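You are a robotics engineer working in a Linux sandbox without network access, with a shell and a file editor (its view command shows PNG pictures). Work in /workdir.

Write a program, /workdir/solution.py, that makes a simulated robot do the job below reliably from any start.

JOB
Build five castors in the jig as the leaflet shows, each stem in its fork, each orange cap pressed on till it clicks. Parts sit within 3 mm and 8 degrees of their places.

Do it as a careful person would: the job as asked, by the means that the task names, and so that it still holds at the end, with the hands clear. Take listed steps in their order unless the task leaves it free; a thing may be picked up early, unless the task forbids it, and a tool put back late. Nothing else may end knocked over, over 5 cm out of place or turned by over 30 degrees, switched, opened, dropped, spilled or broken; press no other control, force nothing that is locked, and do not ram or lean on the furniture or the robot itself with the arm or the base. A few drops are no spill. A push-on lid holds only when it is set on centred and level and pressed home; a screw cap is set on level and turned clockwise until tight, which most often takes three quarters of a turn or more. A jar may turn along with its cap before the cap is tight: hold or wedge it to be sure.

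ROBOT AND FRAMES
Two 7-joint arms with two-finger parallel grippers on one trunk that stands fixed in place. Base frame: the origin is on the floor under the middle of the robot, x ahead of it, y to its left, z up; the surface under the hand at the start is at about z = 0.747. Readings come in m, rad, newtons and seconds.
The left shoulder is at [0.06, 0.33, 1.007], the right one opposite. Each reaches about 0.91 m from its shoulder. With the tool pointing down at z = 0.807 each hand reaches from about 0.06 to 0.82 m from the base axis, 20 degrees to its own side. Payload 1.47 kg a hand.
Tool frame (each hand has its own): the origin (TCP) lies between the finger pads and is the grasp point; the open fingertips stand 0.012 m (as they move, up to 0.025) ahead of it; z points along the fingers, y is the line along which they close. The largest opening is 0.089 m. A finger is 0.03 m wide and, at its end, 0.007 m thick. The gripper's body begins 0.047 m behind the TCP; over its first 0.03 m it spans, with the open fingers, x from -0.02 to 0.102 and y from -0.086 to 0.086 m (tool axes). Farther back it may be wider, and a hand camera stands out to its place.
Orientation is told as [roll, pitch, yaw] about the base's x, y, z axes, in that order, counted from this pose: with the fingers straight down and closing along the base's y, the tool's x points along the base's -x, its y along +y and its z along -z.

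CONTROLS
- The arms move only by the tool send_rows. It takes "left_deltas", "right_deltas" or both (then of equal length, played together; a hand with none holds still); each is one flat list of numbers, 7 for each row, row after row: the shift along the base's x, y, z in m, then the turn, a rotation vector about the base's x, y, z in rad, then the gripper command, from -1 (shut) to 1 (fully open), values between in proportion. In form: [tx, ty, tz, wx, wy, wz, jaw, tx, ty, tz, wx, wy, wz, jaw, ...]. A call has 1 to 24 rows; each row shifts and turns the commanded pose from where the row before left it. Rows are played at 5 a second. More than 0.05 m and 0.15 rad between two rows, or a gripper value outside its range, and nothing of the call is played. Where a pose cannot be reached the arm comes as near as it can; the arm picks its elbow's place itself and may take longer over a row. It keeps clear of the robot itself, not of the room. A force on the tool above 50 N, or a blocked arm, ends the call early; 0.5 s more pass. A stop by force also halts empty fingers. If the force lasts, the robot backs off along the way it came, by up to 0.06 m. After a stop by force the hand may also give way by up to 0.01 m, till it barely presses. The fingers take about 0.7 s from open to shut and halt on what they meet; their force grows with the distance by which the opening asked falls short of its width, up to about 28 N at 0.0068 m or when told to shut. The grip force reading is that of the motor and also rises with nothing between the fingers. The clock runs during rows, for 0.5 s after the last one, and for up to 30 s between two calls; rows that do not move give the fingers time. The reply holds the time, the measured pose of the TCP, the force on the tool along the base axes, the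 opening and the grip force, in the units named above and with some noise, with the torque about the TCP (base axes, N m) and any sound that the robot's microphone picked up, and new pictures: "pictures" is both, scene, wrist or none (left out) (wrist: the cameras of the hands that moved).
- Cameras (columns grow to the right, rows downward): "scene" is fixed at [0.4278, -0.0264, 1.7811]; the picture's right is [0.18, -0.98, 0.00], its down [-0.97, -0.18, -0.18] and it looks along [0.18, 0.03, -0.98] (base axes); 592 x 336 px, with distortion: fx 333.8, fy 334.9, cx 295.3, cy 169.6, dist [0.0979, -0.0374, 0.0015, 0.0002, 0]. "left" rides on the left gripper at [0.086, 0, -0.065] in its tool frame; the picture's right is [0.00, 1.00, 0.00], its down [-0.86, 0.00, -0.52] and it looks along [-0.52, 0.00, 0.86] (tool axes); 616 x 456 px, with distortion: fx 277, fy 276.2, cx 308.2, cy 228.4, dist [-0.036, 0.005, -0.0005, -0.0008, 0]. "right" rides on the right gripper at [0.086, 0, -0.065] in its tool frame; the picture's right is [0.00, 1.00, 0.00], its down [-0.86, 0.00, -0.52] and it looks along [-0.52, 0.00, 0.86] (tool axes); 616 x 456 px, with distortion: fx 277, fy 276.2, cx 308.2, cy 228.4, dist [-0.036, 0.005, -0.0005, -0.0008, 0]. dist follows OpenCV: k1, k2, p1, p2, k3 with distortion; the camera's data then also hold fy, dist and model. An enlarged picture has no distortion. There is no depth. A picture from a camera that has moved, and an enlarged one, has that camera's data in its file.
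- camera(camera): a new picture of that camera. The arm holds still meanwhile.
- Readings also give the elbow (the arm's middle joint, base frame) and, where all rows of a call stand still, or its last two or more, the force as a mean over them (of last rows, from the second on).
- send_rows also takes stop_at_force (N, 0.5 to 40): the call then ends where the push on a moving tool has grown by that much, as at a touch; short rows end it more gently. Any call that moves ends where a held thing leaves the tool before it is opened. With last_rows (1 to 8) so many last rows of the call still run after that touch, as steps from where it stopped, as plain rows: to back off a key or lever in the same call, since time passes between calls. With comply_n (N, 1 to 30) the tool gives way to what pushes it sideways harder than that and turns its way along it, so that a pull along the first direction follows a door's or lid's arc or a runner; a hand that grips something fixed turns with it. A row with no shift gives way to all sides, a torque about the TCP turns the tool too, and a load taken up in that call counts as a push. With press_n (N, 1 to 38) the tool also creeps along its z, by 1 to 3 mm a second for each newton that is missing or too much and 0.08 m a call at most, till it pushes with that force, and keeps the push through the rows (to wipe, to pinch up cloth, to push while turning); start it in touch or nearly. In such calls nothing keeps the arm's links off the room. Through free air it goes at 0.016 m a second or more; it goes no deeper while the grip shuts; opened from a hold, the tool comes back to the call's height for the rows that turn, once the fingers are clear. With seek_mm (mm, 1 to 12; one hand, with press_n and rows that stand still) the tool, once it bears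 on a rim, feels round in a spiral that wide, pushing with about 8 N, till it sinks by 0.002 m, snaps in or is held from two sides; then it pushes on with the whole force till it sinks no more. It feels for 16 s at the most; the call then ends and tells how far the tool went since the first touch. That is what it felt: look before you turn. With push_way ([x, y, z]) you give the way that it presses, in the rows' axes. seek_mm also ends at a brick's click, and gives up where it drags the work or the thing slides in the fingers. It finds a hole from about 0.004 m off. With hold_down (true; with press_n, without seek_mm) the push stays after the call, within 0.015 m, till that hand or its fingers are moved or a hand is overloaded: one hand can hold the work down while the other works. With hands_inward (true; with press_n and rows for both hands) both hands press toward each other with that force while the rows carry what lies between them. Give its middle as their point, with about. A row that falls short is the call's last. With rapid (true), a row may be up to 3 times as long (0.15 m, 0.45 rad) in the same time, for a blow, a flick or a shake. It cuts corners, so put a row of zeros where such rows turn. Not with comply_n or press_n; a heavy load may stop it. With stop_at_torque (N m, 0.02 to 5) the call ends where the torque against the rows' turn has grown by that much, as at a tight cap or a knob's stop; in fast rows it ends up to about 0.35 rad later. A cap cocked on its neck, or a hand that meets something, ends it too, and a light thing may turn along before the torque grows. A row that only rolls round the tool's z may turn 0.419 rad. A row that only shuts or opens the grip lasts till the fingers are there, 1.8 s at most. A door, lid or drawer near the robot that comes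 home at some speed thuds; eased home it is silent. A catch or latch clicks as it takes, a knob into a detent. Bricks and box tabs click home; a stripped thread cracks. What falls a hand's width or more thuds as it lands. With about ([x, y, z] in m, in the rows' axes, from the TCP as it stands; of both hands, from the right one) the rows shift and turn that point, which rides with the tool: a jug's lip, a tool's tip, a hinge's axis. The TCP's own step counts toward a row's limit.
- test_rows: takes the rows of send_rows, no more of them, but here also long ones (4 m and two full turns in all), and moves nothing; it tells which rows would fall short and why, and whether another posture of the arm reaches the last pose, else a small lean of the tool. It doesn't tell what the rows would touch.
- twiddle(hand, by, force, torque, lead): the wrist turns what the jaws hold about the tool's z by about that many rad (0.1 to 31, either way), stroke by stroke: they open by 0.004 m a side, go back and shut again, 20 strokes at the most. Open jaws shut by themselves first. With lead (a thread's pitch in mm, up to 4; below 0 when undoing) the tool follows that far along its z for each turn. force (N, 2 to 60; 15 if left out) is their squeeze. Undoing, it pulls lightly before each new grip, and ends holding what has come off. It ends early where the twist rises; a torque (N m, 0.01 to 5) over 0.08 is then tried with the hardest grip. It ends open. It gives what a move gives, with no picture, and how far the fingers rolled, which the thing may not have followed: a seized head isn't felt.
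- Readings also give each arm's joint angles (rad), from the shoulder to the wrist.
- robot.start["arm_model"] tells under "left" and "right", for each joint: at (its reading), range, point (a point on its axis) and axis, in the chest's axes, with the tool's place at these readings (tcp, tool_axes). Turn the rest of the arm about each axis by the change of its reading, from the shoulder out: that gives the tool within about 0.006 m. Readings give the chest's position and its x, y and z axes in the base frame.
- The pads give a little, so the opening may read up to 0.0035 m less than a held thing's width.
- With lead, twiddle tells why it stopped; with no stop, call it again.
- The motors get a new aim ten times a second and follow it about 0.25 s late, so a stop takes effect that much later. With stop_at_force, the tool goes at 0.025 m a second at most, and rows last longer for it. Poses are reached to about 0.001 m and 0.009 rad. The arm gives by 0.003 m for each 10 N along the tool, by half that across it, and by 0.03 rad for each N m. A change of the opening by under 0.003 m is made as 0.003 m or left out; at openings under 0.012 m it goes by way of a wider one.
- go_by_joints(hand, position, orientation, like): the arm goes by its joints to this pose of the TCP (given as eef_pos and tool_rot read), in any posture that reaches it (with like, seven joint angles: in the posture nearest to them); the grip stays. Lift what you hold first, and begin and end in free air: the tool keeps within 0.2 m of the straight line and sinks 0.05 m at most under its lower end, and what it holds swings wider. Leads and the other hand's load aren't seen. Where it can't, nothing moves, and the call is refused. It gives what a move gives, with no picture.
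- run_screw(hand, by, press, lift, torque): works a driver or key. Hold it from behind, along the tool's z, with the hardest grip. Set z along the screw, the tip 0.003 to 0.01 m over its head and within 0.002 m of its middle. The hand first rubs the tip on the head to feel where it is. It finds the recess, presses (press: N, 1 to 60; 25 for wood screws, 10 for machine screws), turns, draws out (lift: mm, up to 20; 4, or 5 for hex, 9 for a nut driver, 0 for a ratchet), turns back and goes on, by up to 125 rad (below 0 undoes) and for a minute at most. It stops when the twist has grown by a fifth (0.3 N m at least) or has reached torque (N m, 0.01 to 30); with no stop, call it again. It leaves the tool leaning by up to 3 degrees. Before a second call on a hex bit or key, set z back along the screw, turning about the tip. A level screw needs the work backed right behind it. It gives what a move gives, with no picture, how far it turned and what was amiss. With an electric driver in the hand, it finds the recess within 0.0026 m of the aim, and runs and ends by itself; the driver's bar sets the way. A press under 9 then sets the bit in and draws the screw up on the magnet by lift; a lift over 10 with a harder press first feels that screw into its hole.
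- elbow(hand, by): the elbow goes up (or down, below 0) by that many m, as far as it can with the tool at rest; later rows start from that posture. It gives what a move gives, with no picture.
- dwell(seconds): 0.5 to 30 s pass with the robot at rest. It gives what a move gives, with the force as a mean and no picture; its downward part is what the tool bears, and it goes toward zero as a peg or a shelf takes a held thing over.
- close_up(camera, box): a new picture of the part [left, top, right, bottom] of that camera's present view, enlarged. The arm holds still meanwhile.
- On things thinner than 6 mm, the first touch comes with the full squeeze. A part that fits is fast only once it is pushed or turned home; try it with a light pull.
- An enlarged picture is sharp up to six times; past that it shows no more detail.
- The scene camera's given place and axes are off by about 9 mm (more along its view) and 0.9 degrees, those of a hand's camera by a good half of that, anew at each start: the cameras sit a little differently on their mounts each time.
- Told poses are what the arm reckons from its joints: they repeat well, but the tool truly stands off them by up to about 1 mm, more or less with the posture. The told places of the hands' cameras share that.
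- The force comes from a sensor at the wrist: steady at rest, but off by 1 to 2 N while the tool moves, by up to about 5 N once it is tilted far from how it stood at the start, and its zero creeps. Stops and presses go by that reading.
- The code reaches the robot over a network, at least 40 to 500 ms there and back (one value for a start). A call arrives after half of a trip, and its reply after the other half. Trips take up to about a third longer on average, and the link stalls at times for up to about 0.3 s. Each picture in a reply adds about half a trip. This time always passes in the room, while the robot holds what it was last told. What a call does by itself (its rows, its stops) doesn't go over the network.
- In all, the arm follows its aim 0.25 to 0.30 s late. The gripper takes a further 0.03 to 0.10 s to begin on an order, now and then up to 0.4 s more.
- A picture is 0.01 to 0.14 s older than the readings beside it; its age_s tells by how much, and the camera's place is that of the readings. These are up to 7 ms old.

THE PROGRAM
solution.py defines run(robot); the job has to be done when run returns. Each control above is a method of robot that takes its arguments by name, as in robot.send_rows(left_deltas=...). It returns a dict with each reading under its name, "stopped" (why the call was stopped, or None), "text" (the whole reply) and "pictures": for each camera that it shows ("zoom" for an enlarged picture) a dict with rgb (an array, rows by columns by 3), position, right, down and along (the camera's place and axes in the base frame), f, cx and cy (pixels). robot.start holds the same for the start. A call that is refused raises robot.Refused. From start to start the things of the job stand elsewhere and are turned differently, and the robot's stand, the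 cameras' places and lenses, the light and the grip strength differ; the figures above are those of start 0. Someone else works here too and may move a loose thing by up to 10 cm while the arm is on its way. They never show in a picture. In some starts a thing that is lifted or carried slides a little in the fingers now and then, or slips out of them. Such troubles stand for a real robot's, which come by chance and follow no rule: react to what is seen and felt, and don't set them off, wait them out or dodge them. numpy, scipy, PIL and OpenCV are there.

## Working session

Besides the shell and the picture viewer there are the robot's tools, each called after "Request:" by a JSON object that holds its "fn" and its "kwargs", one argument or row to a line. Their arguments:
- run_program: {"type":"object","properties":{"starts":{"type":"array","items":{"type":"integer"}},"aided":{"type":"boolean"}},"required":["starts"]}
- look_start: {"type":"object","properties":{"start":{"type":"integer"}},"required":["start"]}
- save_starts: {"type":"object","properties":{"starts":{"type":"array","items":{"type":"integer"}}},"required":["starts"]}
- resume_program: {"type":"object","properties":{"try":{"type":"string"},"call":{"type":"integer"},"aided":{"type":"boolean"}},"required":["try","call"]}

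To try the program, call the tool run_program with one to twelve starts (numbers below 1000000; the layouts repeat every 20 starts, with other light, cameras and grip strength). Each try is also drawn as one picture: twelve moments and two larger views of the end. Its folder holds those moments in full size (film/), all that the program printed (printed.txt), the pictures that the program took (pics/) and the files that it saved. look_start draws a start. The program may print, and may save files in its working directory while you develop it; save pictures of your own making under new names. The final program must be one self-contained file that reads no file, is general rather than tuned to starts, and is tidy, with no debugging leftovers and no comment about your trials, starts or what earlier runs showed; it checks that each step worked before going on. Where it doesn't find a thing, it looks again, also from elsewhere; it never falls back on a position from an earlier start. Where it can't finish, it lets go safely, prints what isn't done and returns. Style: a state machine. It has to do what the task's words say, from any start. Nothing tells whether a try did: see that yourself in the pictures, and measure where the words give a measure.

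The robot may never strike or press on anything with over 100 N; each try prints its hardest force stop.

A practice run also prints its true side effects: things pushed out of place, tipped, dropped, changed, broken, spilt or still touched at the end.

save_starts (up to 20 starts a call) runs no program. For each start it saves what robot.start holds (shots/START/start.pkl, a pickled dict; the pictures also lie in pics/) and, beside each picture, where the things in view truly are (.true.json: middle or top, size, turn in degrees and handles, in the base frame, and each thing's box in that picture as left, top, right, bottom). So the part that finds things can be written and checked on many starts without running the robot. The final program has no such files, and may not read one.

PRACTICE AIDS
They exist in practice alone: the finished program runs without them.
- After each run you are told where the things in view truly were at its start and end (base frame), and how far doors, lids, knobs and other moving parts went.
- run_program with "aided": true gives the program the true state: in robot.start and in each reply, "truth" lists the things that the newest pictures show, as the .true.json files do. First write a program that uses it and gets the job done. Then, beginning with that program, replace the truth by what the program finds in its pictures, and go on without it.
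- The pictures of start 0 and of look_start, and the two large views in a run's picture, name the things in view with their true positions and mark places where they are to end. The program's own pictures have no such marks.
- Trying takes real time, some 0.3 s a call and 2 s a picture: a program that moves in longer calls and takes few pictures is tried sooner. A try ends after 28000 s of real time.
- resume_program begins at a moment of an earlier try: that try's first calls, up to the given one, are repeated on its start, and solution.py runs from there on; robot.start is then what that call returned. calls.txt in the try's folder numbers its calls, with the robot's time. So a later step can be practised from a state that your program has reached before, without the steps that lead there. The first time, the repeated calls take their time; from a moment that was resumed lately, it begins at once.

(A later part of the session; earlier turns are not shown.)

```bash
cd /workdir; cat dev/p4_arm.py dev/p5_plan.py
```

```text
# ---------------------------------------------------------------------------
# The arms
# ---------------------------------------------------------------------------

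FULL_OPENING = 0.0888
CAMERA = np.array([0.086, 0, -0.064])
STILL = np.zeros(6)


def angles_of(tool):
    return Rotation.from_matrix(tool.R @ TOOL_DOWN).as_euler('xyz')


def axes_of(angles):
    return Rotation.from_euler('xyz', angles).as_matrix() @ TOOL_DOWN


class Arm:
    """One arm with its gripper and its camera."""

    def __init__(self, robot, hand):
        self.robot, self.hand = robot, hand
        self.side = 1 if hand == 'left' else -1
        chest = Pose(np.array(robot.start['chest position']), np.array(robot.start['chest axes']).T)
        self.shoulder = chest(robot.start['arm_model'][hand]['point'][0])
        self.mount = np.zeros(6)  # how the camera sits off its told place
        self.jig = None           # where this arm finds the jig
        self.opening = FULL_OPENING
        self.clicked = False
        self.read(robot.start)

    def read(self, reply):
        self.tool = Pose(np.array(reply[self.hand + '_eef_pos']), axes_of(reply[self.hand + '_tool_rot']))
        self.gap = reply[self.hand + '_finger_gap']
        self.joints = reply[self.hand + '_joint angles']
        self.stopped = reply['stopped']
        self.clicked |= any(word in str(reply.get('heard')) for word in ('snap', 'click'))

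    def bearing(self, point):
        return math.atan2(point[1] - self.shoulder[1], point[0] - self.shoulder[0])

    def roll(self, tool):
        """How far the wrist is turned from its stop, at which the camera faces the shoulder."""
        return (angles_of(tool)[2] - self.bearing(tool.p)) % (2 * math.pi)

    def stretch(self, tool):
        """The distance from the shoulder to the wrist."""
        flange = tool.p - 0.2466 * tool.R[:, 2] - self.shoulder
        along = flange @ tool.R[:, 2]
        return math.hypot(math.sqrt(flange @ flange - along ** 2) - 0.076, along)

    def reaches(self, tool):
        return 0.25 < self.stretch(tool) < 0.641 and 0.25 < self.roll(tool) < 2 * math.pi - 0.25

    def drawn_in(self, tool):
        """The pose, moved toward the shoulder if it would stretch the arm."""
        for _ in range(4):
            tool = tool.moved(shift(heading(self.bearing(tool.p)), min(0.63 - self.stretch(tool), 0)))
        return tool

    def is_at(self, target):
        off = self.tool.twist_to(target)
        return np.linalg.norm(off[:3]) < 0.005 and np.linalg.norm(off[3:]) < 0.05

    def send(self, rows, **options):
        jaw = 2 * self.opening / FULL_OPENING - 1
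        for first in range(0, len(rows), 24):
            deltas = [float(value) for row in rows[first:first + 24] for value in (*row, jaw)]
            self.read(self.robot.send_rows(**{self.hand + '_deltas': deltas}, pictures='none', **options))
            if self.stopped:
                return False
        return True

    def move(self, *targets, step=0.04, settle=0, **options):
        """Goes through the poses in straight lines and tells whether it got to the last one."""
        rows = []
        for start, target in zip([self.tool, *targets], targets):
            twist = start.twist_to(target)
            count = math.ceil(max(np.linalg.norm(twist[:3]) / step, np.linalg.norm(twist[3:]) / 0.13, 1))
            rows += [twist / count] * count
        return self.send(rows + [STILL] * settle, **options) and self.is_at(targets[-1])

    def sweep(self, start, target):
        """Poses from start to target on the way round that keeps the wrist off its stop."""
        roll = math.pi + self.side * self.joints[6]
        roll += wrap(self.roll(start) - roll)
        yaw = self.roll(target) + self.bearing(target.p) - roll - self.bearing(start.p)
        rest = start.moved(spin(UP, yaw)).twist_to(target)
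        shares = np.linspace(0, 1, 2 + int(abs(yaw) / 0.65))[1:-1]
        between = [self.drawn_in(start.moved(spin(UP, share * yaw)).moved(share * rest)) for share in shares]
        return [start, *between, target]

    def go_by_joints(self, tool, like):
        try:
            self.read(self.robot.go_by_joints(hand=self.hand, position=tool.p.tolist(),
                                              orientation=angles_of(tool).tolist(), like=like))
        except self.robot.Refused:
            return False
        return self.is_at(tool)

    def take_posture(self, tool):
        """Goes to a pose in free air with the elbow up and the wrist clear of its stops."""
        like = [-self.side * self.bearing(tool.p), 0.2, 0, 1.9, 0, 1.2, self.side * (self.roll(tool) - math.pi)]
        return self.go_by_joints(tool, like) or self.move(*self.sweep(self.tool, tool))

    def face_other_hand(self, tool):
        return self.go_by_joints(tool, [0.2, 0.1, 0, 2.3, 1.5, 1.4, 0])

    def set_fingers(self, opening):
        self.opening = opening
        return self.send([STILL])

    def holds(self, grip):
        return abs(self.gap - grip.width) < 0.0035

    def look(self):
        return View(self.robot.camera(camera=self.hand)['pictures'][self.hand], self.tool, self.gap, self.mount)

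    def look_between_fingers(self):
        picture = self.robot.close_up(camera=self.hand, box=[168, 180, 448, 387])['pictures']['zoom']
        return View(picture, self.tool, self.gap, self.mount)

    def viewpoint(self, point, roll, lean, way):
        """The pose in which the camera has the point in the open, above the fingers."""
        yaw = self.bearing(point) + roll
        axes, slant = tool_axes(yaw, lean), 0.38 + lean
        camera = point + way * (math.cos(slant) * UP - math.sin(slant) * heading(yaw))
        return Pose(camera - axes @ CAMERA, axes)

    def viewpoints(self, point, way, count):
        """Poses within reach that show the point from above and then from sides far apart."""
        options = [self.viewpoint(point, roll, lean, way)
                   for lean in (-0.25, 0, 0.2, 0.35, 0.5) for roll in (1.6, 1.0, 0.4, 2.4, 3.2, 4.0, 5.0, 5.8)]
        options = [tool for tool in options if self.reaches(tool)] or options[-6:-5]
        chosen = options[:1]
        while len(chosen) < count:
            chosen.append(max(options, key=lambda tool: min(
                distance(tool(CAMERA), other(CAMERA)) for other in chosen) - 0.4 * max(slope(tool), 0.25)))
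        return chosen[:1] + sorted(chosen[1:], key=self.roll)

    def waiting_pose(self, point):
        return Pose(point + [0, self.side * 0.05, 0], tool_axes(self.bearing(point) + 2.5, 0))

    def resting_pose(self):
        bearing = self.side * 0.35
        return Pose(self.shoulder + 0.48 * heading(bearing) - 0.03 * UP, tool_axes(bearing + 0.6, 0))


# ---------------------------------------------------------------------------
# Choosing grips
# ---------------------------------------------------------------------------

def clearance(points, gap):
    """The least distance between the gripper and points in the tool's frame."""
    low, high = gripper_boxes(gap).transpose(1, 0, 2)
    outside = np.maximum(np.maximum(low - points[:, None], points[:, None] - high), 0)
    return np.linalg.norm(outside, axis=-1).min(initial=1.0)


def effort(arm, tool, gap, obstacles, floor):
    """How awkward a pose is for the arm; infinite if it is out of reach or too tight."""
    if slope(tool) > 0.7 or not (arm.reaches(tool) and arm.reaches(tool.raised(0.08))):
        return math.inf
    near = obstacles[distance(obstacles, tool.p) < 0.13]
    room = clearance(tool.inverse()(np.vstack([near, near - 0.012 * UP])), gap)
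    if room < 0.0005 or tool(gripper_points(gap))[:, 2].min() < floor:
        return math.inf
    return slope(tool) + 0.1 * abs(arm.roll(tool) - 0.5) + 100 * max(0.008 - room, 0)


def picking_effort(arm, part, grip, obstacles):
    return effort(arm, part.pose @ grip.tool, grip.opening, obstacles, part.points[:, 2].min())


def best_placing(arm, goal, held, gap, obstacles):
    """The easiest pose of the tool that brings a held part to its goal, with its effort."""
    tools = [goal.pose @ Pose.level(ORIGIN, yaw) @ held.inverse() for yaw in (ALL_YAWS if goal.kind.round else [0])]
    return min(((effort(arm, tool, gap, obstacles, arm.jig.p[2]), tool) for tool in tools), key=lambda pair: pair[0])


def best_grip(arm, part, grips, obstacles, sequel):
    """The grip that takes the least effort, the sequel's included, with that effort."""
    grips = [grip for grip in grips if slope(part.pose @ grip.tool) < 0.7]
    picks = sorted(((picking_effort(arm, part, grip, obstacles), grip) for grip in grips), key=lambda pair: pair[0])
    least, best = math.inf, None
    for cost, grip in picks[:40]:
        if cost < least:
            cost += sequel(grip)
            if cost < least:
                least, best = cost, grip
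    return least, best


def taking_over(kind, held, gap):
    """The grip with which the other hand can best take a held part by its proper end, if there is one."""
    giver = held.inverse()(gripper_points(gap, 6))
    for back in (0, 0.003):
        grips = [Grip(grip.tool.stepped(z=-back), grip.width, grip.opening) for grip in kind.grips if grip.slant < 0.01]
        rooms = [min(clearance(grip.tool.inverse()(giver), grip.opening),
                     clearance((held @ grip.tool)(gripper_points(grip.opening, 6)), gap)) for grip in grips]
        if max(rooms) > (0.0005 if kind is CAP else 0.004):
            return grips[np.argmax(rooms)]
    return None


def meeting(giver, held, grip, point):
    """The part's pose at which two hands that hold it both point as far down as they can."""
    ways = [held.inverse().R[:, 2], grip.tool.R[:, 2]]
    half = angle_between(*ways) / 2
    inward = np.array([0, -giver.side * math.sin(half), 0])
    wanted = [inward - UP * math.cos(half), -inward - UP * math.cos(half)]
    square = np.cross(*ways) if half < 1.55 else grip.tool.R[:, 1]
    axes = Rotation.align_vectors([*wanted, [giver.side, 0, 0]], [*ways, square / np.linalg.norm(square)])[0]
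    return Pose(point, axes.as_matrix())


def righting(held):
    """The lean of the tool that holds a part upright enough to fall right, else flat on its back,
    and the part's tilt then."""
    options = [(Pose(ORIGIN, tool_axes(0, lean) @ held.R).tilt, lean) for lean in np.arange(-0.9, 0.41, 0.05)]
    tilt, lean = min(options) if min(options)[0] < math.pi / 2 else max(options)
    return lean, tilt


def rescue_effort(kind, grip):
    """How hard it is to get a part upright that is held in this grip."""
    held = grip.tool.inverse()
    if grip.slant > 1.7 and taking_over(kind, held, grip.width):
        return 2.0
    return 2.0 + 3 * righting(held)[1]
```

```bash
cd /workdir; cat dev/p6_job.py
```

```text
# ---------------------------------------------------------------------------
# The job
# ---------------------------------------------------------------------------

CALIBRATION_VIEWS = ((0.7, 0, 0.26), (0.7, 0.4, 0.21), (0.9, 0, 0.17), (2.1, 0.35, 0.22), (2.1, -0.3, 0.22),
                     (3.5, 0, 0.2))
# Places in the jig's frame; those that come in pairs are given for the left.
BOARD = np.array([0.11, 0.22, 0])
SEARCH_SPOTS = [np.array([x, y, 0]) for x in (-0.16, 0.02, 0.2) for y in (-0.22, 0, 0.22)]
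FREE_SPOTS = [np.array([-0.17, y, 0]) for y in (0.04, -0.04, -0.12, 0.12)]
MEETING_POINT = np.array([-0.13, 0.02, 0.17])
STATION = np.array([0.31, 0.35])

SAFE_HEIGHT = 0.073
TOUCH = 5
MOST_SETBACKS = 25


class State(Enum):
    PREPARE = auto()
    CALIBRATE = auto()
    CHOOSE = auto()
    SEARCH = auto()
    INSPECT = auto()
    APPROACH = auto()
    GRIP = auto()
    HAND_OVER = auto()
    PUT_DOWN = auto()
    CARRY = auto()
    INSERT = auto()
    RELEASE = auto()
    PRESS = auto()
    FINISH = auto()
    DONE = auto()


class Job:
    """The state machine: each state is a method that returns the next state."""

    def __init__(self, robot):
        self.robot = robot
        self.arms = [Arm(robot, 'right'), Arm(robot, 'left')]
        self.jig = None
        self.built = [0] * len(RINGS)  # how many parts each castor has
        self.loose = []                # the parts that are known to lie about
        self.pegs = []                 # the poses of the holders on which the bodies come
        self.unsearched = []           # places to look over when a part is missing
        self.suspects = []             # spots to look at closely then
        self.cleared = []              # spots where that showed nothing
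        self.setbacks = 0
        self.part = self.seat = self.hold = None  # the part in work, its castor and the grip on it
        self.held = None               # its pose in the tool's frame
        self.first_sight = None        # the same, as the camera showed it when it was taken
        self.attempts = 0
        self.place = None

    def run(self):
        state = State.PREPARE
        while state is not State.DONE:
            state = getattr(self, state.name.lower())()

    # What is known

    @property
    def wanted(self):
        return LEAFLET[min(self.built)]

    @property
    def open_seats(self):
        return [seat for seat, count in enumerate(self.built) if count == min(self.built)]

    @property
    def level(self):
        return self.arm.jig.p[2] - BOARD_BELOW_PLATE

    def seated(self, seat, kind):
        return Part(kind, self.arm.jig @ Pose.level(RINGS[seat] + UP * kind.seated))

    def stack(self, seat):
        return [self.seated(seat, kind) for kind in LEAFLET[:self.built[seat]]]

    def figures(self):
        """The shapes and poses of all that is known to stand on the table."""
        parts = self.loose + [part for seat in range(len(RINGS)) for part in self.stack(seat)]
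        fittings = [(FORK_SHAPE, self.arm.jig @ Pose.level(ring)) for ring in RINGS]
        return [part.figure for part in parts] + fittings + [(PEG_SHAPE, peg) for peg in self.pegs]

    def obstacles(self, part):
        rings = [self.arm.jig(RING_SHAPE[0].points + ring) for ring in RINGS]
        return np.vstack(rings + [pose(points_of(shape)) for shape, pose in self.figures() if pose is not part.pose])

    def note(self, part):
        self.loose = [old for old in self.loose if np.linalg.norm(old.pose.p - part.pose.p) > 0.018] + [part]

    def forget(self, part):
        self.loose = [other for other in self.loose if other is not part]

    def on_jig(self, point):
        return distance(self.jig(RINGS), point).min() < 0.07

    def seat_of(self, part):
        """The castor in which a part sits as it should, if any."""
        for seat in self.open_seats:
            goal = self.seated(seat, part.kind).pose
            turned = 0 if part.kind.round else abs(wrap(part.pose.yaw - goal.yaw))
            if np.linalg.norm(part.pose.p - goal.p) < 0.003 and part.pose.tilt < 0.07 and turned < 0.07:
                return seat
        return None

    def plan_search(self, point):
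        places = [point] + sorted((self.jig(spot) for spot in SEARCH_SPOTS), key=lambda spot: distance(spot, point))
        self.unsearched = [(place, way, least) for way, least in ((0.24, 0.11), (0.19, 0.06)) for place in places]
        self.suspects, self.cleared = [], []

    def setback(self, what, point, look_closely=False):
        """Gives up the part in work for now; it is to be found anew about the point."""
        print(f'{self.part.kind.name}: {what}')
        self.setbacks += 1
        self.forget(self.part)
        self.held = None
        self.plan_search(point)
        if look_closely:
            self.suspects.append(point)
        return State.CHOOSE

    def lost(self):
        self.arm.set_fingers(self.hold.opening)
        return self.setback('it slipped out of the fingers', self.arm.tool.p)

    def completed(self):
        kind = self.wanted
        self.built[self.seat] += 1
        if min(self.built) > LEAFLET.index(kind):
            self.plan_search(self.jig.p)
        return State.CHOOSE

    # Moving about

    def lowest(self, tool):
        """The height of the lowest point of the gripper and of what it holds."""
        points = gripper_points(0.02)
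        if self.held is not None:
            points = np.vstack([points, Part(self.part.kind, self.held).points])
        return tool(points)[:, 2].min()

    def above(self, tool):
        """The pose over this one in which the gripper, and what it holds, clears all parts."""
        safe = max([self.jig.p[2] + SAFE_HEIGHT] + [part.points[:, 2].max() + 0.012 for part in self.loose])
        return tool.raised(max(safe - self.lowest(tool), 0))

    def travel(self, target):
        arm = self.arm
        return arm.move(*arm.sweep(self.above(arm.tool), self.above(target)), settle=2)

    def use(self, arm):
        if arm is not self.arm:
            self.travel(self.arm.resting_pose())
            self.arm = arm

    def look_at(self, point, way, count):
        """Pictures of a point, taken by the hand on its side."""
        side = point[1] - self.jig.p[1]
        if abs(side) > 0.1:
            self.use(self.arms[int(side > 0)])
        self.arm.opening = FULL_OPENING
        views = []
        for tool in self.arm.viewpoints(np.r_[point[:2], self.jig.p[2]], way, count):
            self.travel(tool)
            views.append(self.arm.look())
        return views

    def survey(self, point, way):
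        view, = self.look_at(point, way, 1)
        for part in find_parts(view, point, 0.24, self.level):
            if distance(self.arm.jig(RINGS), part.pose.p).min() > 0.04:
                self.note(part)
        return view

    # The states

    def prepare(self):
        for arm in self.arms:
            arm.take_posture(arm.resting_pose())
        middle = np.array([0.55, 0, 0.75])
        self.jig = find_jig(View(self.robot.camera(camera='scene')['pictures']['scene']), middle, 0.3, [0.75])
        for aside in (0, -0.2, 0.2):
            if self.jig is None:
                point = middle + [0, aside, 0]
                self.arm.take_posture(self.arm.viewpoint(point, 0.7, 0, 0.35))
                self.jig = find_jig(self.arm.look(), point, 0.2, [0.75])
        return State.CALIBRATE if self.jig else State.FINISH

    def calibrate(self):
        """Finds out how a hand's camera sits, and where the jig stands for that arm."""
        arm = next(arm for arm in self.arms if arm.jig is None)
        self.use(arm)
        views = []
        for roll, lean, way in CALIBRATION_VIEWS:
            self.travel(arm.viewpoint(self.jig.p, roll + 0.3 * self.setbacks, lean, way))
            views.append(arm.look())
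            if len(views) == 1:
                heights = self.jig.p[2] + np.arange(-0.03, 0.031, 0.01)
                self.jig = find_jig(views[0], self.jig.p, 0.06, heights) or self.jig
        mount, jig, share = calibrate(views, self.jig)
        if share < 0.5:
            self.setbacks += 1
            return State.CALIBRATE if self.setbacks < 4 else State.FINISH
        arm.mount, arm.jig, self.jig = mount, jig, jig
        self.survey(jig(BOARD * [1, arm.side, 1]), 0.25)
        self.plan_search(jig.p)
        return State.CHOOSE if all(arm.jig for arm in self.arms) else State.CALIBRATE

    def choose(self):
        if min(self.built) == len(LEAFLET) or self.setbacks > MOST_SETBACKS:
            return State.FINISH
        parts = [part for part in self.loose if part.kind is self.wanted]
        search = State.INSPECT if self.suspects else State.SEARCH if self.unsearched else State.FINISH
        if len(parts) < len(self.open_seats) and search is not State.FINISH:
            return search
        parts.sort(key=lambda part: (not self.on_jig(part.pose.p), part.pose.p[0]))
        return State.APPROACH if any(self.plan(part) for part in parts) else search

    def plan(self, part):
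        """Settles on an arm, a castor and a grip for the part, if there are any."""
        obstacles = self.obstacles(part)
        arms = sorted(self.arms, key=lambda arm: distance(arm.shoulder, part.pose.p))
        for rescue in (False, True):
            for arm in arms:
                seats = sorted(self.open_seats, key=lambda seat: arm.side * self.jig(RINGS[seat])[1])
                for seat in seats[:1 if rescue else None]:
                    goal = self.seated(seat, part.kind)

                    def sequel(grip):
                        if rescue:
                            return rescue_effort(part.kind, grip)
                        return best_placing(arm, goal, grip.tool.inverse(), grip.opening, obstacles)[0]

                    grip = best_grip(arm, part, part.kind.grips + part.kind.rescue_grips * rescue, obstacles, sequel)[1]
                    if grip:
                        self.part, self.seat, self.hold = part, seat, grip
                        self.use(arm)
                        return True
        return False

    def search(self):
        point, way, least = self.unsearched.pop(0)
        view = self.survey(point, way)
        spots = blobs(view, self.wanted, point, 0.16, self.level, self.figures() * (self.wanted is not CAP), least)
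        spots = [spot for spot in spots if np.all(np.abs(self.jig.inverse()(spot)[:2]) < STATION)]
        spots += [ring for ring in self.jig(RINGS[self.open_seats]) if distance(ring, point) < 0.05]
        known = [part.pose.p for part in self.loose if part.kind is self.wanted]
        known += [self.jig(ring) for seat, ring in enumerate(RINGS) if self.wanted is CAP and seat not in self.open_seats]
        self.suspects = [spot for spot in spots if all(distance(spot, other) > 0.02 for other in known + self.cleared)]
        return State.CHOOSE

    def inspect(self):
        """Looks at a spot from three sides for the missing part, however it may lie."""
        kind, spot = self.wanted, self.suspects.pop(0)
        self.cleared.append(spot)
        views = self.look_at(spot, 0.2, 3)
        floors = self.level + np.array([0.004, 0.025, 0.05] if self.on_jig(spot) else [-0.002])
        found = locate(views, kind, spot, floors, self.level)
        found += [settle(views, kind, self.seated(seat, kind).pose, self.level)
                  for seat in self.open_seats if distance(self.jig(RINGS[seat]), spot) < 0.05]
        taken = np.array([pose.p for shape, pose in self.figures() if shape not in (FORK_SHAPE, PEG_SHAPE)] + [UP])
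        found = [part for part in found if part.support > LIKELY and np.linalg.norm(taken - part.pose.p, axis=1).min() > 0.009]
        self.found = found
        if found:
            self.part = max(found, key=lambda part: part.support)
            self.seat = self.seat_of(self.part)
            if self.seat is not None:
                self.arm.clicked = False
                return State.PRESS if kind is CAP else self.completed()
            self.note(self.part)
        return State.CHOOSE

    def approach(self):
        """Hovers over the part and takes its exact pose from two pictures."""
        arm, part = self.arm, self.part
        arm.opening = self.hold.opening
        hover = self.above(part.pose @ self.hold.tool)
        aside = max((hover.stepped(y=way) for way in (-0.05, 0.05)),
                    key=lambda tool: (arm.reaches(tool), -distance(tool.p, arm.tool.p)))
        views = []
        for tool in (aside, hover):
            arrived = self.travel(tool)
            views.append(arm.look())
        if not arrived:
            arm.take_posture(arm.resting_pose())
            return self.setback('the hand did not get there', part.pose.p)
        seen = examine(views, part, self.level)
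        self.sight = seen.support, has_axle(views[-1], seen.pose)
        if seen.support < LIKELY:
            return self.setback('it is not where it was', part.pose.p)
        part.pose = seen.pose
        if picking_effort(arm, part, self.hold, self.obstacles(part)) == math.inf:
            self.setbacks += 1
            return State.CHOOSE
        return State.GRIP

    def grip(self):
        arm, part = self.arm, self.part
        pick = part.pose @ self.hold.tool
        near = pick.stepped(z=-0.02)
        arm.move(self.above(near), near, pick, step=0.005, stop_at_force=TOUCH)
        if arm.tool.p[2] > pick.p[2] + 0.003:
            return self.setback('something is in the way', part.pose.p)
        arm.set_fingers(0)
        if not arm.holds(self.hold):
            arm.set_fingers(self.hold.opening)
            return self.setback('it is not between the fingers', part.pose.p)
        self.forget(part)
        if part.kind is BODY and part.pose.tilt < 0.01 and not self.on_jig(part.pose.p):
            self.pegs.append(part.pose)
        self.note_hold(part.pose)
        arm.move(arm.tool.raised(0.02), step=0.01)
        return State.CARRY if self.hold.slant < 0.6 else State.HAND_OVER

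    def note_hold(self, pose):
        """Notes how the fingers have taken the part, which lay at the pose before they shut."""
        kind, view = self.part.kind, self.arm.look_between_fingers()
        ways = [shift(pose.R[:, 0], 0.002), shift(pose.R[:, 1], 0.002)] + swivel(kind, pose, 0.1)
        self.held = view.tool.inverse() @ fit([view], kind.shape, pose, ways, widths=(10, 6, 4, 3)).pose
        self.first_sight = track(view, kind, self.held)
        self.attempts = 0

    def hand_over(self):
        """Turns a part the right way up by passing it to the other hand."""
        giver, kind = self.arm, self.part.kind
        taker = self.arms[giver is self.arms[0]]
        grip = self.hold.slant > 1.7 and taking_over(kind, self.held, self.hold.width)
        if not grip:
            return State.PUT_DOWN
        point = self.jig(MEETING_POINT)
        self.travel(giver.waiting_pose(point))
        taker.set_fingers(grip.opening)
        for roll in (0, 0.5, -0.5, 1.0, -1.0):
            pose = meeting(giver, self.held, grip, point).moved(spin([0, 1, 0], roll))
            ready = (giver.holds(self.hold) and giver.face_other_hand(pose @ self.held.inverse())
                     and taker.face_other_hand((pose @ grip.tool).stepped(x=-0.05, z=-0.06)))
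            if ready:
                break
        if ready:
            views = [taker.look()]
            taker.move((pose @ grip.tool).stepped(z=-0.04), step=0.02, settle=2)
            views.append(taker.look())
            pose = giver.tool @ self.held
            seen = fit(views, kind.shape, pose, any_way(kind, pose, 0.002, 0.01))
            self.seen = seen.support, pose.twist_to(seen.pose)
            pose = seen.pose if seen.support > 0.5 else pose
            take = pose @ grip.tool
            taker.move(take.stepped(z=-0.03), step=0.01, settle=1)
            taker.move(take, step=0.003, stop_at_force=3)
            taker.set_fingers(0)
        passed = ready and taker.holds(grip)
        leaver, keeper = (giver, taker) if passed else (taker, giver)
        leaver.set_fingers(self.hold.opening if passed else grip.opening)
        leaver.move(leaver.tool.stepped(z=-0.08), step=0.02)
        leaver.take_posture(leaver.resting_pose())
        if passed:
            self.arm, self.hold = taker, grip
            self.note_hold(pose)
        keeper.take_posture(keeper.waiting_pose(point))
        return State.CARRY if passed else State.PUT_DOWN

    def put_down(self):
        """Lays the part on the free table, as upright as the hand can hold it, to take it anew."""
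        arm = self.arm
        others = np.array([part.pose.p for part in self.loose] + [ORIGIN])
        spot = max((self.jig(spot * [1, -arm.side, 1]) for spot in FREE_SPOTS),
                   key=lambda spot: min(distance(others, spot).min(), 0.1))
        axes = tool_axes(arm.bearing(spot) + math.pi, righting(self.held)[0])
        tool = Pose(spot - axes @ self.held.p, axes)
        tool = tool.raised(self.level - self.lowest(tool))
        if arm.holds(self.hold) and self.travel(tool):
            arm.move(tool.raised(-0.02), step=0.005, stop_at_force=3)
        if not arm.holds(self.hold):
            return self.lost()
        arm.set_fingers(self.hold.opening + 0.01)
        spot = (arm.tool @ self.held).p
        arm.move(arm.tool.stepped(z=-0.04), step=0.01)
        return self.setback('laid down, to be taken anew', spot, look_closely=True)

    def carry(self):
        """Brings the part over its castor, and sees how it sits in the fingers and where the ring is."""
        arm, kind = self.arm, self.part.kind
        goal = self.seated(self.seat, kind)
        cost, tool = best_placing(arm, goal, self.held, self.hold.opening, self.obstacles(self.part))
        arrived = arm.holds(self.hold) and cost < math.inf and self.attempts < 2 and self.travel(tool)
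        if not arm.holds(self.hold):
            return self.lost()
        if not arrived:
            return State.PUT_DOWN
        self.attempts += 1
        view, before = arm.look_between_fingers(), self.first_sight
        now = track(view, kind, before.pose)
        if now.support < 0.8 * before.support:
            now = max(now, track(view, kind, before.pose, search=True), key=lambda part: part.support)
        corners = [view.project(view.tool(part.points)) for part in (before, now)]
        self.slide = np.linalg.norm(corners[0] - corners[1], axis=1).mean(), before.support, now.support, before.pose.twist_to(now.pose)
        if np.linalg.norm(corners[0] - corners[1], axis=1).mean() > 3:
            self.held, self.first_sight = now.pose @ before.pose.inverse() @ self.held, now
        carried = arm.tool @ self.held
        screens = [(kind.shape, carried)] + [part.figure for part in self.stack(self.seat)]
        ring = fit([arm.look()], RING_SHAPE, goal.pose.raised(-kind.seated), on_plane(0.0005), screens).pose
        self.place = Pose.level(ring.p + UP * kind.seated, carried.yaw if kind.round else ring.yaw) @ self.held.inverse()
        return State.INSERT

    def insert(self):
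        """Lowers the part till it bears, and feels for the way on if that comes too early."""
        arm, kind, place = self.arm, self.part.kind, self.place
        entry = place.raised(kind.travel + 0.004)
        over = place.raised(max(arm.tool.p[2], entry.p[2]) - place.p[2])
        arm.clicked = False
        if arm.move(over, entry, step=0.005, settle=1, stop_at_force=TOUCH):
            arm.move(entry, place.raised(-0.006), step=0.0025, stop_at_force=TOUCH)
        self.shorts = [arm.tool.p[2] - place.p[2]]
        for _ in range(2):
            if arm.holds(self.hold) and 0.003 < arm.tool.p[2] - place.p[2] < kind.travel + 0.003:
                arm.send([STILL] * 2, press_n=10, seek_mm=5, push_way=[0, 0, -1])
                self.shorts.append(arm.tool.p[2] - place.p[2])
        if not arm.holds(self.hold):
            return self.lost()
        if -0.005 < arm.tool.p[2] - place.p[2] < 0.004:
            return State.RELEASE
        arm.move(self.above(arm.tool), step=0.01)
        return State.CARRY

    def release(self):
        arm, kind = self.arm, self.part.kind
        arm.set_fingers(self.hold.opening)
        self.held = None
        self.travel(arm.tool)
        goal = self.seated(self.seat, kind)
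        self.part = refit([arm.look()], kind, goal.pose, 0.002)
        if self.part.support < 0.5:
            return self.setback('it does not seem to sit right', goal.pose.p, look_closely=True)
        return State.PRESS if kind is CAP else self.completed()

    def press(self):
        """Presses the cap home with the shut fingertips, harder each time, till it clicks."""
        arm = self.arm
        goal = self.seated(self.seat, CAP).pose
        top = Pose(goal.p + UP * (0.005 + fingertip(0)), tool_axes(arm.bearing(goal.p) + arm.roll(arm.tool), 0))
        self.force = 0
        if not arm.clicked:
            self.travel(top)
            arm.set_fingers(0)
            arm.move(top.raised(0.005), step=0.005, stop_at_force=TOUCH)
        for force in (20, 30, 40):
            if not arm.clicked:
                self.force = force
                arm.move(top.raised(-0.022), step=0.0015, stop_at_force=force)
        if arm.clicked:
            return self.completed()
        return self.setback('it has not clicked', goal.p, look_closely=True)

    def finish(self):
        if self.jig:
            self.travel(self.arm.resting_pose())
        for seat, count in enumerate(self.built):
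            if count < len(LEAFLET):
                print(f'Not done: castor {seat + 1} lacks its', ', '.join(kind.name for kind in LEAFLET[count:]))
        return State.DONE


def run(robot):
    Job(robot).run()
```

```bash
cd /workdir; cat dev/trace.py dev/harness.py dev/build.sh dev/rb2.py dev/e7.py dev/e8.py dev/util.py dev/jobat.py dev/sub.py; ls runs
```

```text
def _wrapstate(name):
    f = getattr(Job, name)
    def g(s):
        out = f(s); n = len(PROXY.log) - 1
        try:
            PROXY.log[-1][2].setdefault('notes', []).append((name, out.name, dict(kind=s.part and s.part.kind.name, seat=s.seat, hand=s.arm.hand, built=list(s.built),
                pose=s.part and (s.part.pose.p, s.part.pose.R), held=s.held and (s.held.p, s.held.R), mount=s.arm.mount, jig=s.arm.jig and (s.arm.jig.p, s.arm.jig.R),
                loose=[(p.kind.name, p.pose.p, p.pose.R) for p in s.loose], pegs=[(p.p, p.R) for p in s.pegs], cleared=list(s.cleared))))
            _say(s, name, out, n)
        except Exception as e: print('trace', name, repr(e))
        return out
    setattr(Job, name, g)
_line = []
def _odd():
    for e in PROXY.log[::-1]:
        if e[2].get('truth'): return [(t['name'][:7], t['centre'], t['tilt']) for t in e[2]['truth'] if t['tilt'] > 3]
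def _pp(p): return '%s %s t%d s%.2f' % (p.kind.name[0], np.round(p.pose.p * 1e3).astype(int), np.degrees(p.pose.tilt), p.support)
def _say(s, name, out, n):
    if name == 'calibrate' and out is State.CHOOSE:
        print('jig', *[(a.hand[0], np.round(a.jig.p * 1e3, 1).tolist()) for a in s.arms], ''.join(sorted(p.kind.name[0] for p in s.loose)))
    if name == 'search': print('  search #%d' % n, ''.join(sorted(p.kind.name[0] for p in s.loose)), [np.round(p[:2] * 1e3).astype(int).tolist() for p in s.suspects], _odd())
    if name == 'inspect': print('  inspect #%d' % n, np.round(s.cleared[-1][:2] * 1e3), [_pp(p) for p in sorted(s.found, key=lambda p: -p.support)[:2]], _odd(), s.built)
    if name == 'approach':
        _line[:] = ['#%d %s%s%d' % (n, s.arm.hand[0].upper(), s.part.kind.name[0], s.seat)] + ['l%.2f' % s.hold.slant] * (s.hold.slant > 0.01) + ['s%.2f' % s.sight[0]]
        if s.part.pose.tilt > 0.01 or abs(s.part.pose.p[2] - s.level - s.part.kind.rest) > 1e-4: _line.append('t%d z%.1f' % (np.degrees(s.part.pose.tilt), 1e3 * (s.part.pose.p[2] - s.level - s.part.kind.rest)))
        if out is not State.GRIP: print('  ', *_line, out.name)
    if name == 'hand_over': print('  ', *_line, 'hand over #%d' % n, out.name, getattr(s, 'seen', None))
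    if name == 'carry' and out is State.INSERT and s.slide[0] > 3:
        _line.append('sl%.1f %.2f/%.2f %s' % (*s.slide[:3], np.round(s.slide[3] * 1e3).astype(int)))
    if name == 'insert':
        _line.append('sh' + '>'.join('%.1f' % (x * 1e3) for x in s.shorts))
        if out is not State.RELEASE: print('  ', *_line, out.name, '#%d' % n)
    if name == 'press': print(*_line, 'F%d %s' % (s.force, s.arm.clicked))
    if name == 'release':
        _line.append('v%.2f' % s.part.support)
        if out is not State.PRESS: print(*_line)
for _s in State:
    if hasattr(Job, _s.name.lower()): _wrapstate(_s.name.lower())


# ---- development harness (not part of the solution) ----
import pickle as _pickle, time as _time
np.set_printoptions(precision=4, suppress=True, linewidth=200)
class _Proxy:
    def __init__(s, robot):
        s._r, s.start, s.Refused, s.log = robot, robot.start, robot.Refused, []
        s.log.append(('start', {}, robot.start))
    def __getattr__(s, name):
        def call(**kw):
            try:
                r = getattr(s._r, name)(**kw)
            except s.Refused as e:
                s.log.append((name, kw, {'refused': str(e)})); print('   REFUSED', name, str(e)[:200]); raise
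            keep = dict(r); keep['pictures'] = {c: {k: (cv2.imencode('.png', np.asarray(v))[1] if k == 'rgb' else v) for k, v in p.items()} for c, p in (r.get('pictures') or {}).items()}
            s.log.append((name, kw, keep))
            ex = [l for l in r['text'].split('\n') if not l.startswith(('left_', 'right_', 'chest', 't:')) and 'allow' not in l and 'as much as was asked' not in l and 'stops so far' not in l]
            ex = [l for l in ex if l != 'heard: snap']
            if ex and name not in ('camera', 'close_up'): print('   #%d t%s %s' % (len(s.log) - 1, r.get('t'), ' | '.join(ex)[:170]))
            return r
        return call
_run = run
def run(robot):
    global PROXY
    PROXY = _Proxy(robot)
    import contextlib, traceback
    with open('out.txt', 'w', buffering=1) as f, contextlib.redirect_stdout(f):
        try:
            _run(PROXY)
        except Exception:
            print(traceback.format_exc()); raise
        finally:
            blob = _pickle.dumps(PROXY.log)
            for k in range(0, len(blob), 30_000_000): open('log.%02d' % (k // 30_000_000), 'wb').write(blob[k:k + 30_000_000])
cd /workdir
if [ "$1" = final ]; then cat dev/p[0-9]_*.py > solution.py; else cat dev/p[0-9]_*.py dev/trace.py dev/harness.py > solution.py; fi
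python3 -c "exec(open('solution.py').read())"
"""rb2.py calibration_run built 'code' [file]: solution.py with the mounts of that run"""
import sys, glob, numpy as np
sys.path.insert(0,'/workdir/dev')
from logio import readlog
L = readlog(sys.argv[1]); arms = {}; last = None
for n, (_, _, r) in enumerate(L):
    for s, nx, note in r.get('notes', []):
        if note['jig']: arms[note['hand']] = (note['mount'], note['jig'])
        if s == 'calibrate': last = note
def lit(x):
    if isinstance(x, np.ndarray): return 'np.array(%r)' % x.tolist()
    if isinstance(x, (list, tuple)): return '[' + ','.join(map(lit, x)) + ']'
    if isinstance(x, dict): return '{' + ','.join('%r:%s' % (k, lit(v)) for k, v in x.items()) + '}'
    return repr(x)
src = ''.join(open(f).read() for f in sorted(glob.glob('/workdir/dev/p[0-9]_*.py'))) + open('/workdir/dev/trace.py').read()
src += f'''
_A = {lit(arms)}
_N = {lit(last)}
KN = {{k.name: k for k in LEAFLET}}
def restore(robot, hand, built):
    s = Job(robot)
    for a in s.arms: a.mount, a.jig = _A[a.hand][0], Pose(*_A[a.hand][1])
    s.arm = [a for a in s.arms if a.hand == hand][0]; s.jig = s.arm.jig; s.built = list(built)
    loose = sorted([Part(KN[k], Pose(p, R)) for k, p, R in _N['loose']], key=lambda p: p.pose.p[0])
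    for i, k in enumerate(LEAFLET):
        mine = [p for p in loose if p.kind is k]; used = sum(b > i for b in built)
        s.loose += mine[used:]
        if k is BODY: s.pegs = [p.pose for p in mine[:used]]
    s.plan_search(s.arm.tool.p)
    return s
def until(s, state, stop):
    while state is not State.DONE and not stop(state):
        state = getattr(s, state.name.lower())()
    return state
''' + open('/workdir/dev/' + sys.argv[2]).read()
open('/workdir/solution.py', 'w').write(src + open('/workdir/dev/harness.py').read())
exec(open('/workdir/solution.py').read())

def run(robot):
    s = restore(robot, 'right', [2] * 5); rnd = np.random.default_rng(1)
    while min(s.built) < 4:
        if until(s, State.CHOOSE, lambda st: st is State.INSERT) is not State.INSERT: return
        arm, kind, place = s.arm, s.part.kind, s.place
        bore = lambda: (arm.tool @ s.held).p - (place @ s.held).p
        f = lambda: '[%.1f %.1f|%.1f]' % tuple(bore() * 1e3)
        def to(z, off=0, **kw):
            d = np.r_[0, 0, z] + off - bore(); n = int(np.ceil(abs(d[2]) / kw.pop('step', 0.005))) or 1
            rows = [np.r_[0, 0, d[2] / n, 0, 0, 0] for _ in range(n)]; rows[0][:2] = d[:2]
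            return arm.send(rows, **kw)
        print(kind.name, s.seat)
        for trial in range(4):
            arm.clicked = False
            a = rnd.uniform(0, 6.28); off = heading(a) * 0.0012 * (trial == 3)
            arm.move(place.raised(kind.travel + 0.03).moved(shift(heading(rnd.uniform(0, 6.28)), 0.01)))
            line = ['  t%d' % trial]
            if trial == 3: line.append('off%s' % np.round(off[:2] * 1e3, 1))
            if trial == 0:
                arm.move(place.raised(kind.travel + 0.03), place.raised(kind.travel + 0.004), step=0.005); line.append(f())
            else:
                arm.move(place.raised(kind.travel + 0.03), place.raised(kind.travel + 0.016), step=0.005); line.append(f())
                for z in (0.012, 0.008, 0.005, 0.0025):
                    to(kind.travel + z, off); line.append(f())
            low = kind.travel - 0.004
            good = lambda: bore()[2] < kind.travel - 0.003
            to(low - 0.003, off if trial else bore() * [0, 0, 0], step=0.002, stop_at_force=4); line.append('4N' + f())
            if not good():
                arm.send([STILL] * 3, press_n=7, push_way=[0, 0, -1]); line.append('P7' + f())
            if not good():
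                arm.send([STILL] * 3, press_n=7, comply_n=1, push_way=[0, 0, -1]); line.append('C7' + f())
            if not good():
                arm.send([STILL] * 2, press_n=8, seek_mm=2, push_way=[0, 0, -1]); line.append('S2' + f())
            print(*line, 'OK' if good() else 'FAIL', 'click' * arm.clicked)
            if arm.clicked: break
            to(kind.travel + 0.006, bore() * [1, 1, 0])
        until(s, State.RELEASE if arm.clicked else State.CARRY, lambda st: st is State.CHOOSE)

def run(robot):
    s = restore(robot, 'right', [1, 1, 2, 1, 1]); s.pegs.append(s.loose.pop([p.kind for p in s.loose].index(BODY)).pose)
    spot = np.array([0.595, -0.086, 0.77])
    s.search()
    for way in (0.2, 0.16):
        for roll, lean in ((1.6, -0.25), (0.4, -0.25), (0.4, 0.2), (1.6, 0.2), (2.8, 0.1), (4.0, 0.1), (5.2, 0.1)):
            t = s.arm.viewpoint(spot * [1, 1, 0] + UP * s.jig.p[2], roll, lean, way)
            if s.arm.reaches(t): s.travel(t); s.arm.look()
import sys; sys.path.insert(0,'/workdir/dev')
from logio import readlog
import sys, pickle, glob, time
sys.path.insert(0,'/workdir/dev')
from mont import mont
for _f in sorted(glob.glob('/workdir/dev/p[0-9]_*.py')): exec(compile(open(_f).read(), _f, 'exec'))
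np.set_printoptions(precision=4, suppress=True, linewidth=200)
def load(run):
    out = []
    for h, r in readlog(run):
        for c, p in (r.get('pictures') or {}).items():
            if r['t'] > 0: out.append((h, c, p, r))
    return out
def mkview(d, mount):
    h,c,p,r=d
    v=View(p, Pose(np.array(r[h+'_eef_pos']), Rotation.from_euler('xyz', r[h+'_tool_rot']).as_matrix()@TOOL_DOWN), r[h+'_finger_gap'], mount); v.rgb=np.asarray(p['rgb']); v.r=r
    return v
def overlay(v, items, half=90, k=2, at=None, screens=()):
    c=v.project(items[0][1].p if at is None else at)
    M=np.array([[k,0,k*(half-c[0])],[0,k,k*(half-c[1])]],float)
    im=cv2.warpAffine((255*(v.rgb/255.)**0.7).astype(np.uint8),M,(int(2*half*k),int(2*half*k)),flags=cv2.INTER_CUBIC)
    for shape,pose in items:
        e=Edges(v,shape,pose,screens).snap(pose,2)
        for u,g in zip(v.project(pose(e.points)),e.found&(abs(e.offset)<1.2)):
            q=M@np.r_[u,1]; cv2.circle(im,(int(round(q[0])),int(round(q[1]))),1,(0,255,0) if g else (255,0,0),-1)
    return im
def load2(run):
    """list of dicts: n, hand, pic, tool, gap, truth, t"""
    out=[]; last=None; truth=None
    for n,(name,kw,r) in enumerate(readlog(run)):
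        if 'left_eef_pos' in r: last=r
        truth=r.get('truth') or truth
        if n==0: continue
        for c,p in (r.get('pictures') or {}).items():
            h=kw.get('camera',c)
            if h=='scene': continue
            out.append(dict(n=n,hand=h,zoom=c=='zoom',pic=p,r=last,truth=truth))
    return out
def mk(d,mount=np.zeros(6)):
    p=dict(d['pic']); p['rgb']=cv2.imdecode(p['rgb'],1); r=d['r']; h=d['hand']
    v=View(p,Pose(np.array(r[h+'_eef_pos']),axes_of(r[h+'_tool_rot'])),r[h+'_finger_gap'],mount); v.rgb=p['rgb']; return v
def events(run):
    """yield (state, next, note, d) with d the newest picture"""
    L=readlog(run); D={d['n']:d for d in load2(run)}; cur=None; out=[]; last=None; truth=None
    for n,(name,kw,r) in enumerate(L):
        cur=D.get(n,cur); truth=r.get('truth') or truth
        if 'left_eef_pos' in r: last=r
        for s,nx,note in r.get('notes',[]): out.append(dict(state=s,next=nx,n=n,d=cur,r=last,truth=truth,**note))
    return out
TN={'axle wheel':'axle wheel','body':'castor body','plain wheel':'plain wheel','cap':'axle cap'}
KN={k.name:k for k in LEAFLET}
def truepose(truth,kind,near):
    ts=[t for t in truth if t['name']==TN[kind]]
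    if not ts: return None,None
    def P(t):
        Q=Pose.level(t['centre'],np.radians(t['yaw']+90))
        Q.p=Q({'axle wheel':[0,0,-0.0205],'body':[-0.0205,-0.0015,0]}.get(kind,[0,0,0])); return Q
    t=min(ts,key=lambda t:np.linalg.norm(P(t).p-near))
    return (P(t),t) if np.linalg.norm(P(t).p-near)<0.03 else (None,None)
Kind.__repr__=lambda s:s.name
import sys; sys.path.insert(0,'/workdir/dev')
from logio import readlog
from util import *
def jobat(run, n):
    L=readlog(run)
    class R: start=L[0][2]; Refused=Exception
    s=Job(R); ev=events(run)
    for e in ev:
        if e['jig']:
            a=[a for a in s.arms if a.hand==e['hand']][0]; a.mount=e['mount']; a.jig=Pose(*e['jig'])
    e=[e for e in ev if e['n']<=n][-1]
    s.arm=[a for a in s.arms if a.hand==e['hand']][0]; s.jig=s.arm.jig; s.built=e['built']
    for a in s.arms: a.jig=a.jig or s.jig; a.read(e['r'])
    s.loose=[Part(KN[k],Pose(p,R)) for k,p,R in e.get('loose',[])]; s.pegs=[Pose(*p) for p in e.get('pegs',[])]
    return s
def sub(p,a,b):
    import glob
    p=glob.glob('/workdir/dev/'+p+'*.py'); p=[x for x in p if '/old' not in x][0]
    s=open(p).read(); assert s.count(a)==1,(p,a,s.count(a)); open(p,'w').write(s.replace(a,b))
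002_start0
003_start0
004_start0
005_start0
006_start1
006_start15
006_start16
006_start5
006_start6
006_start8
007_start0
008_start21
008_start22
008_start23
009_start24
009_start25
009_start26
009_start27
009_start28
009_start29
009_start30
009_start31
010_start24
011_start29
012_start26
013_start26
014_start32
014_start33
014_start34
014_start35
014_start36
014_start37
015_start33
015_start34
015_start35
016_start35
017_start33
```

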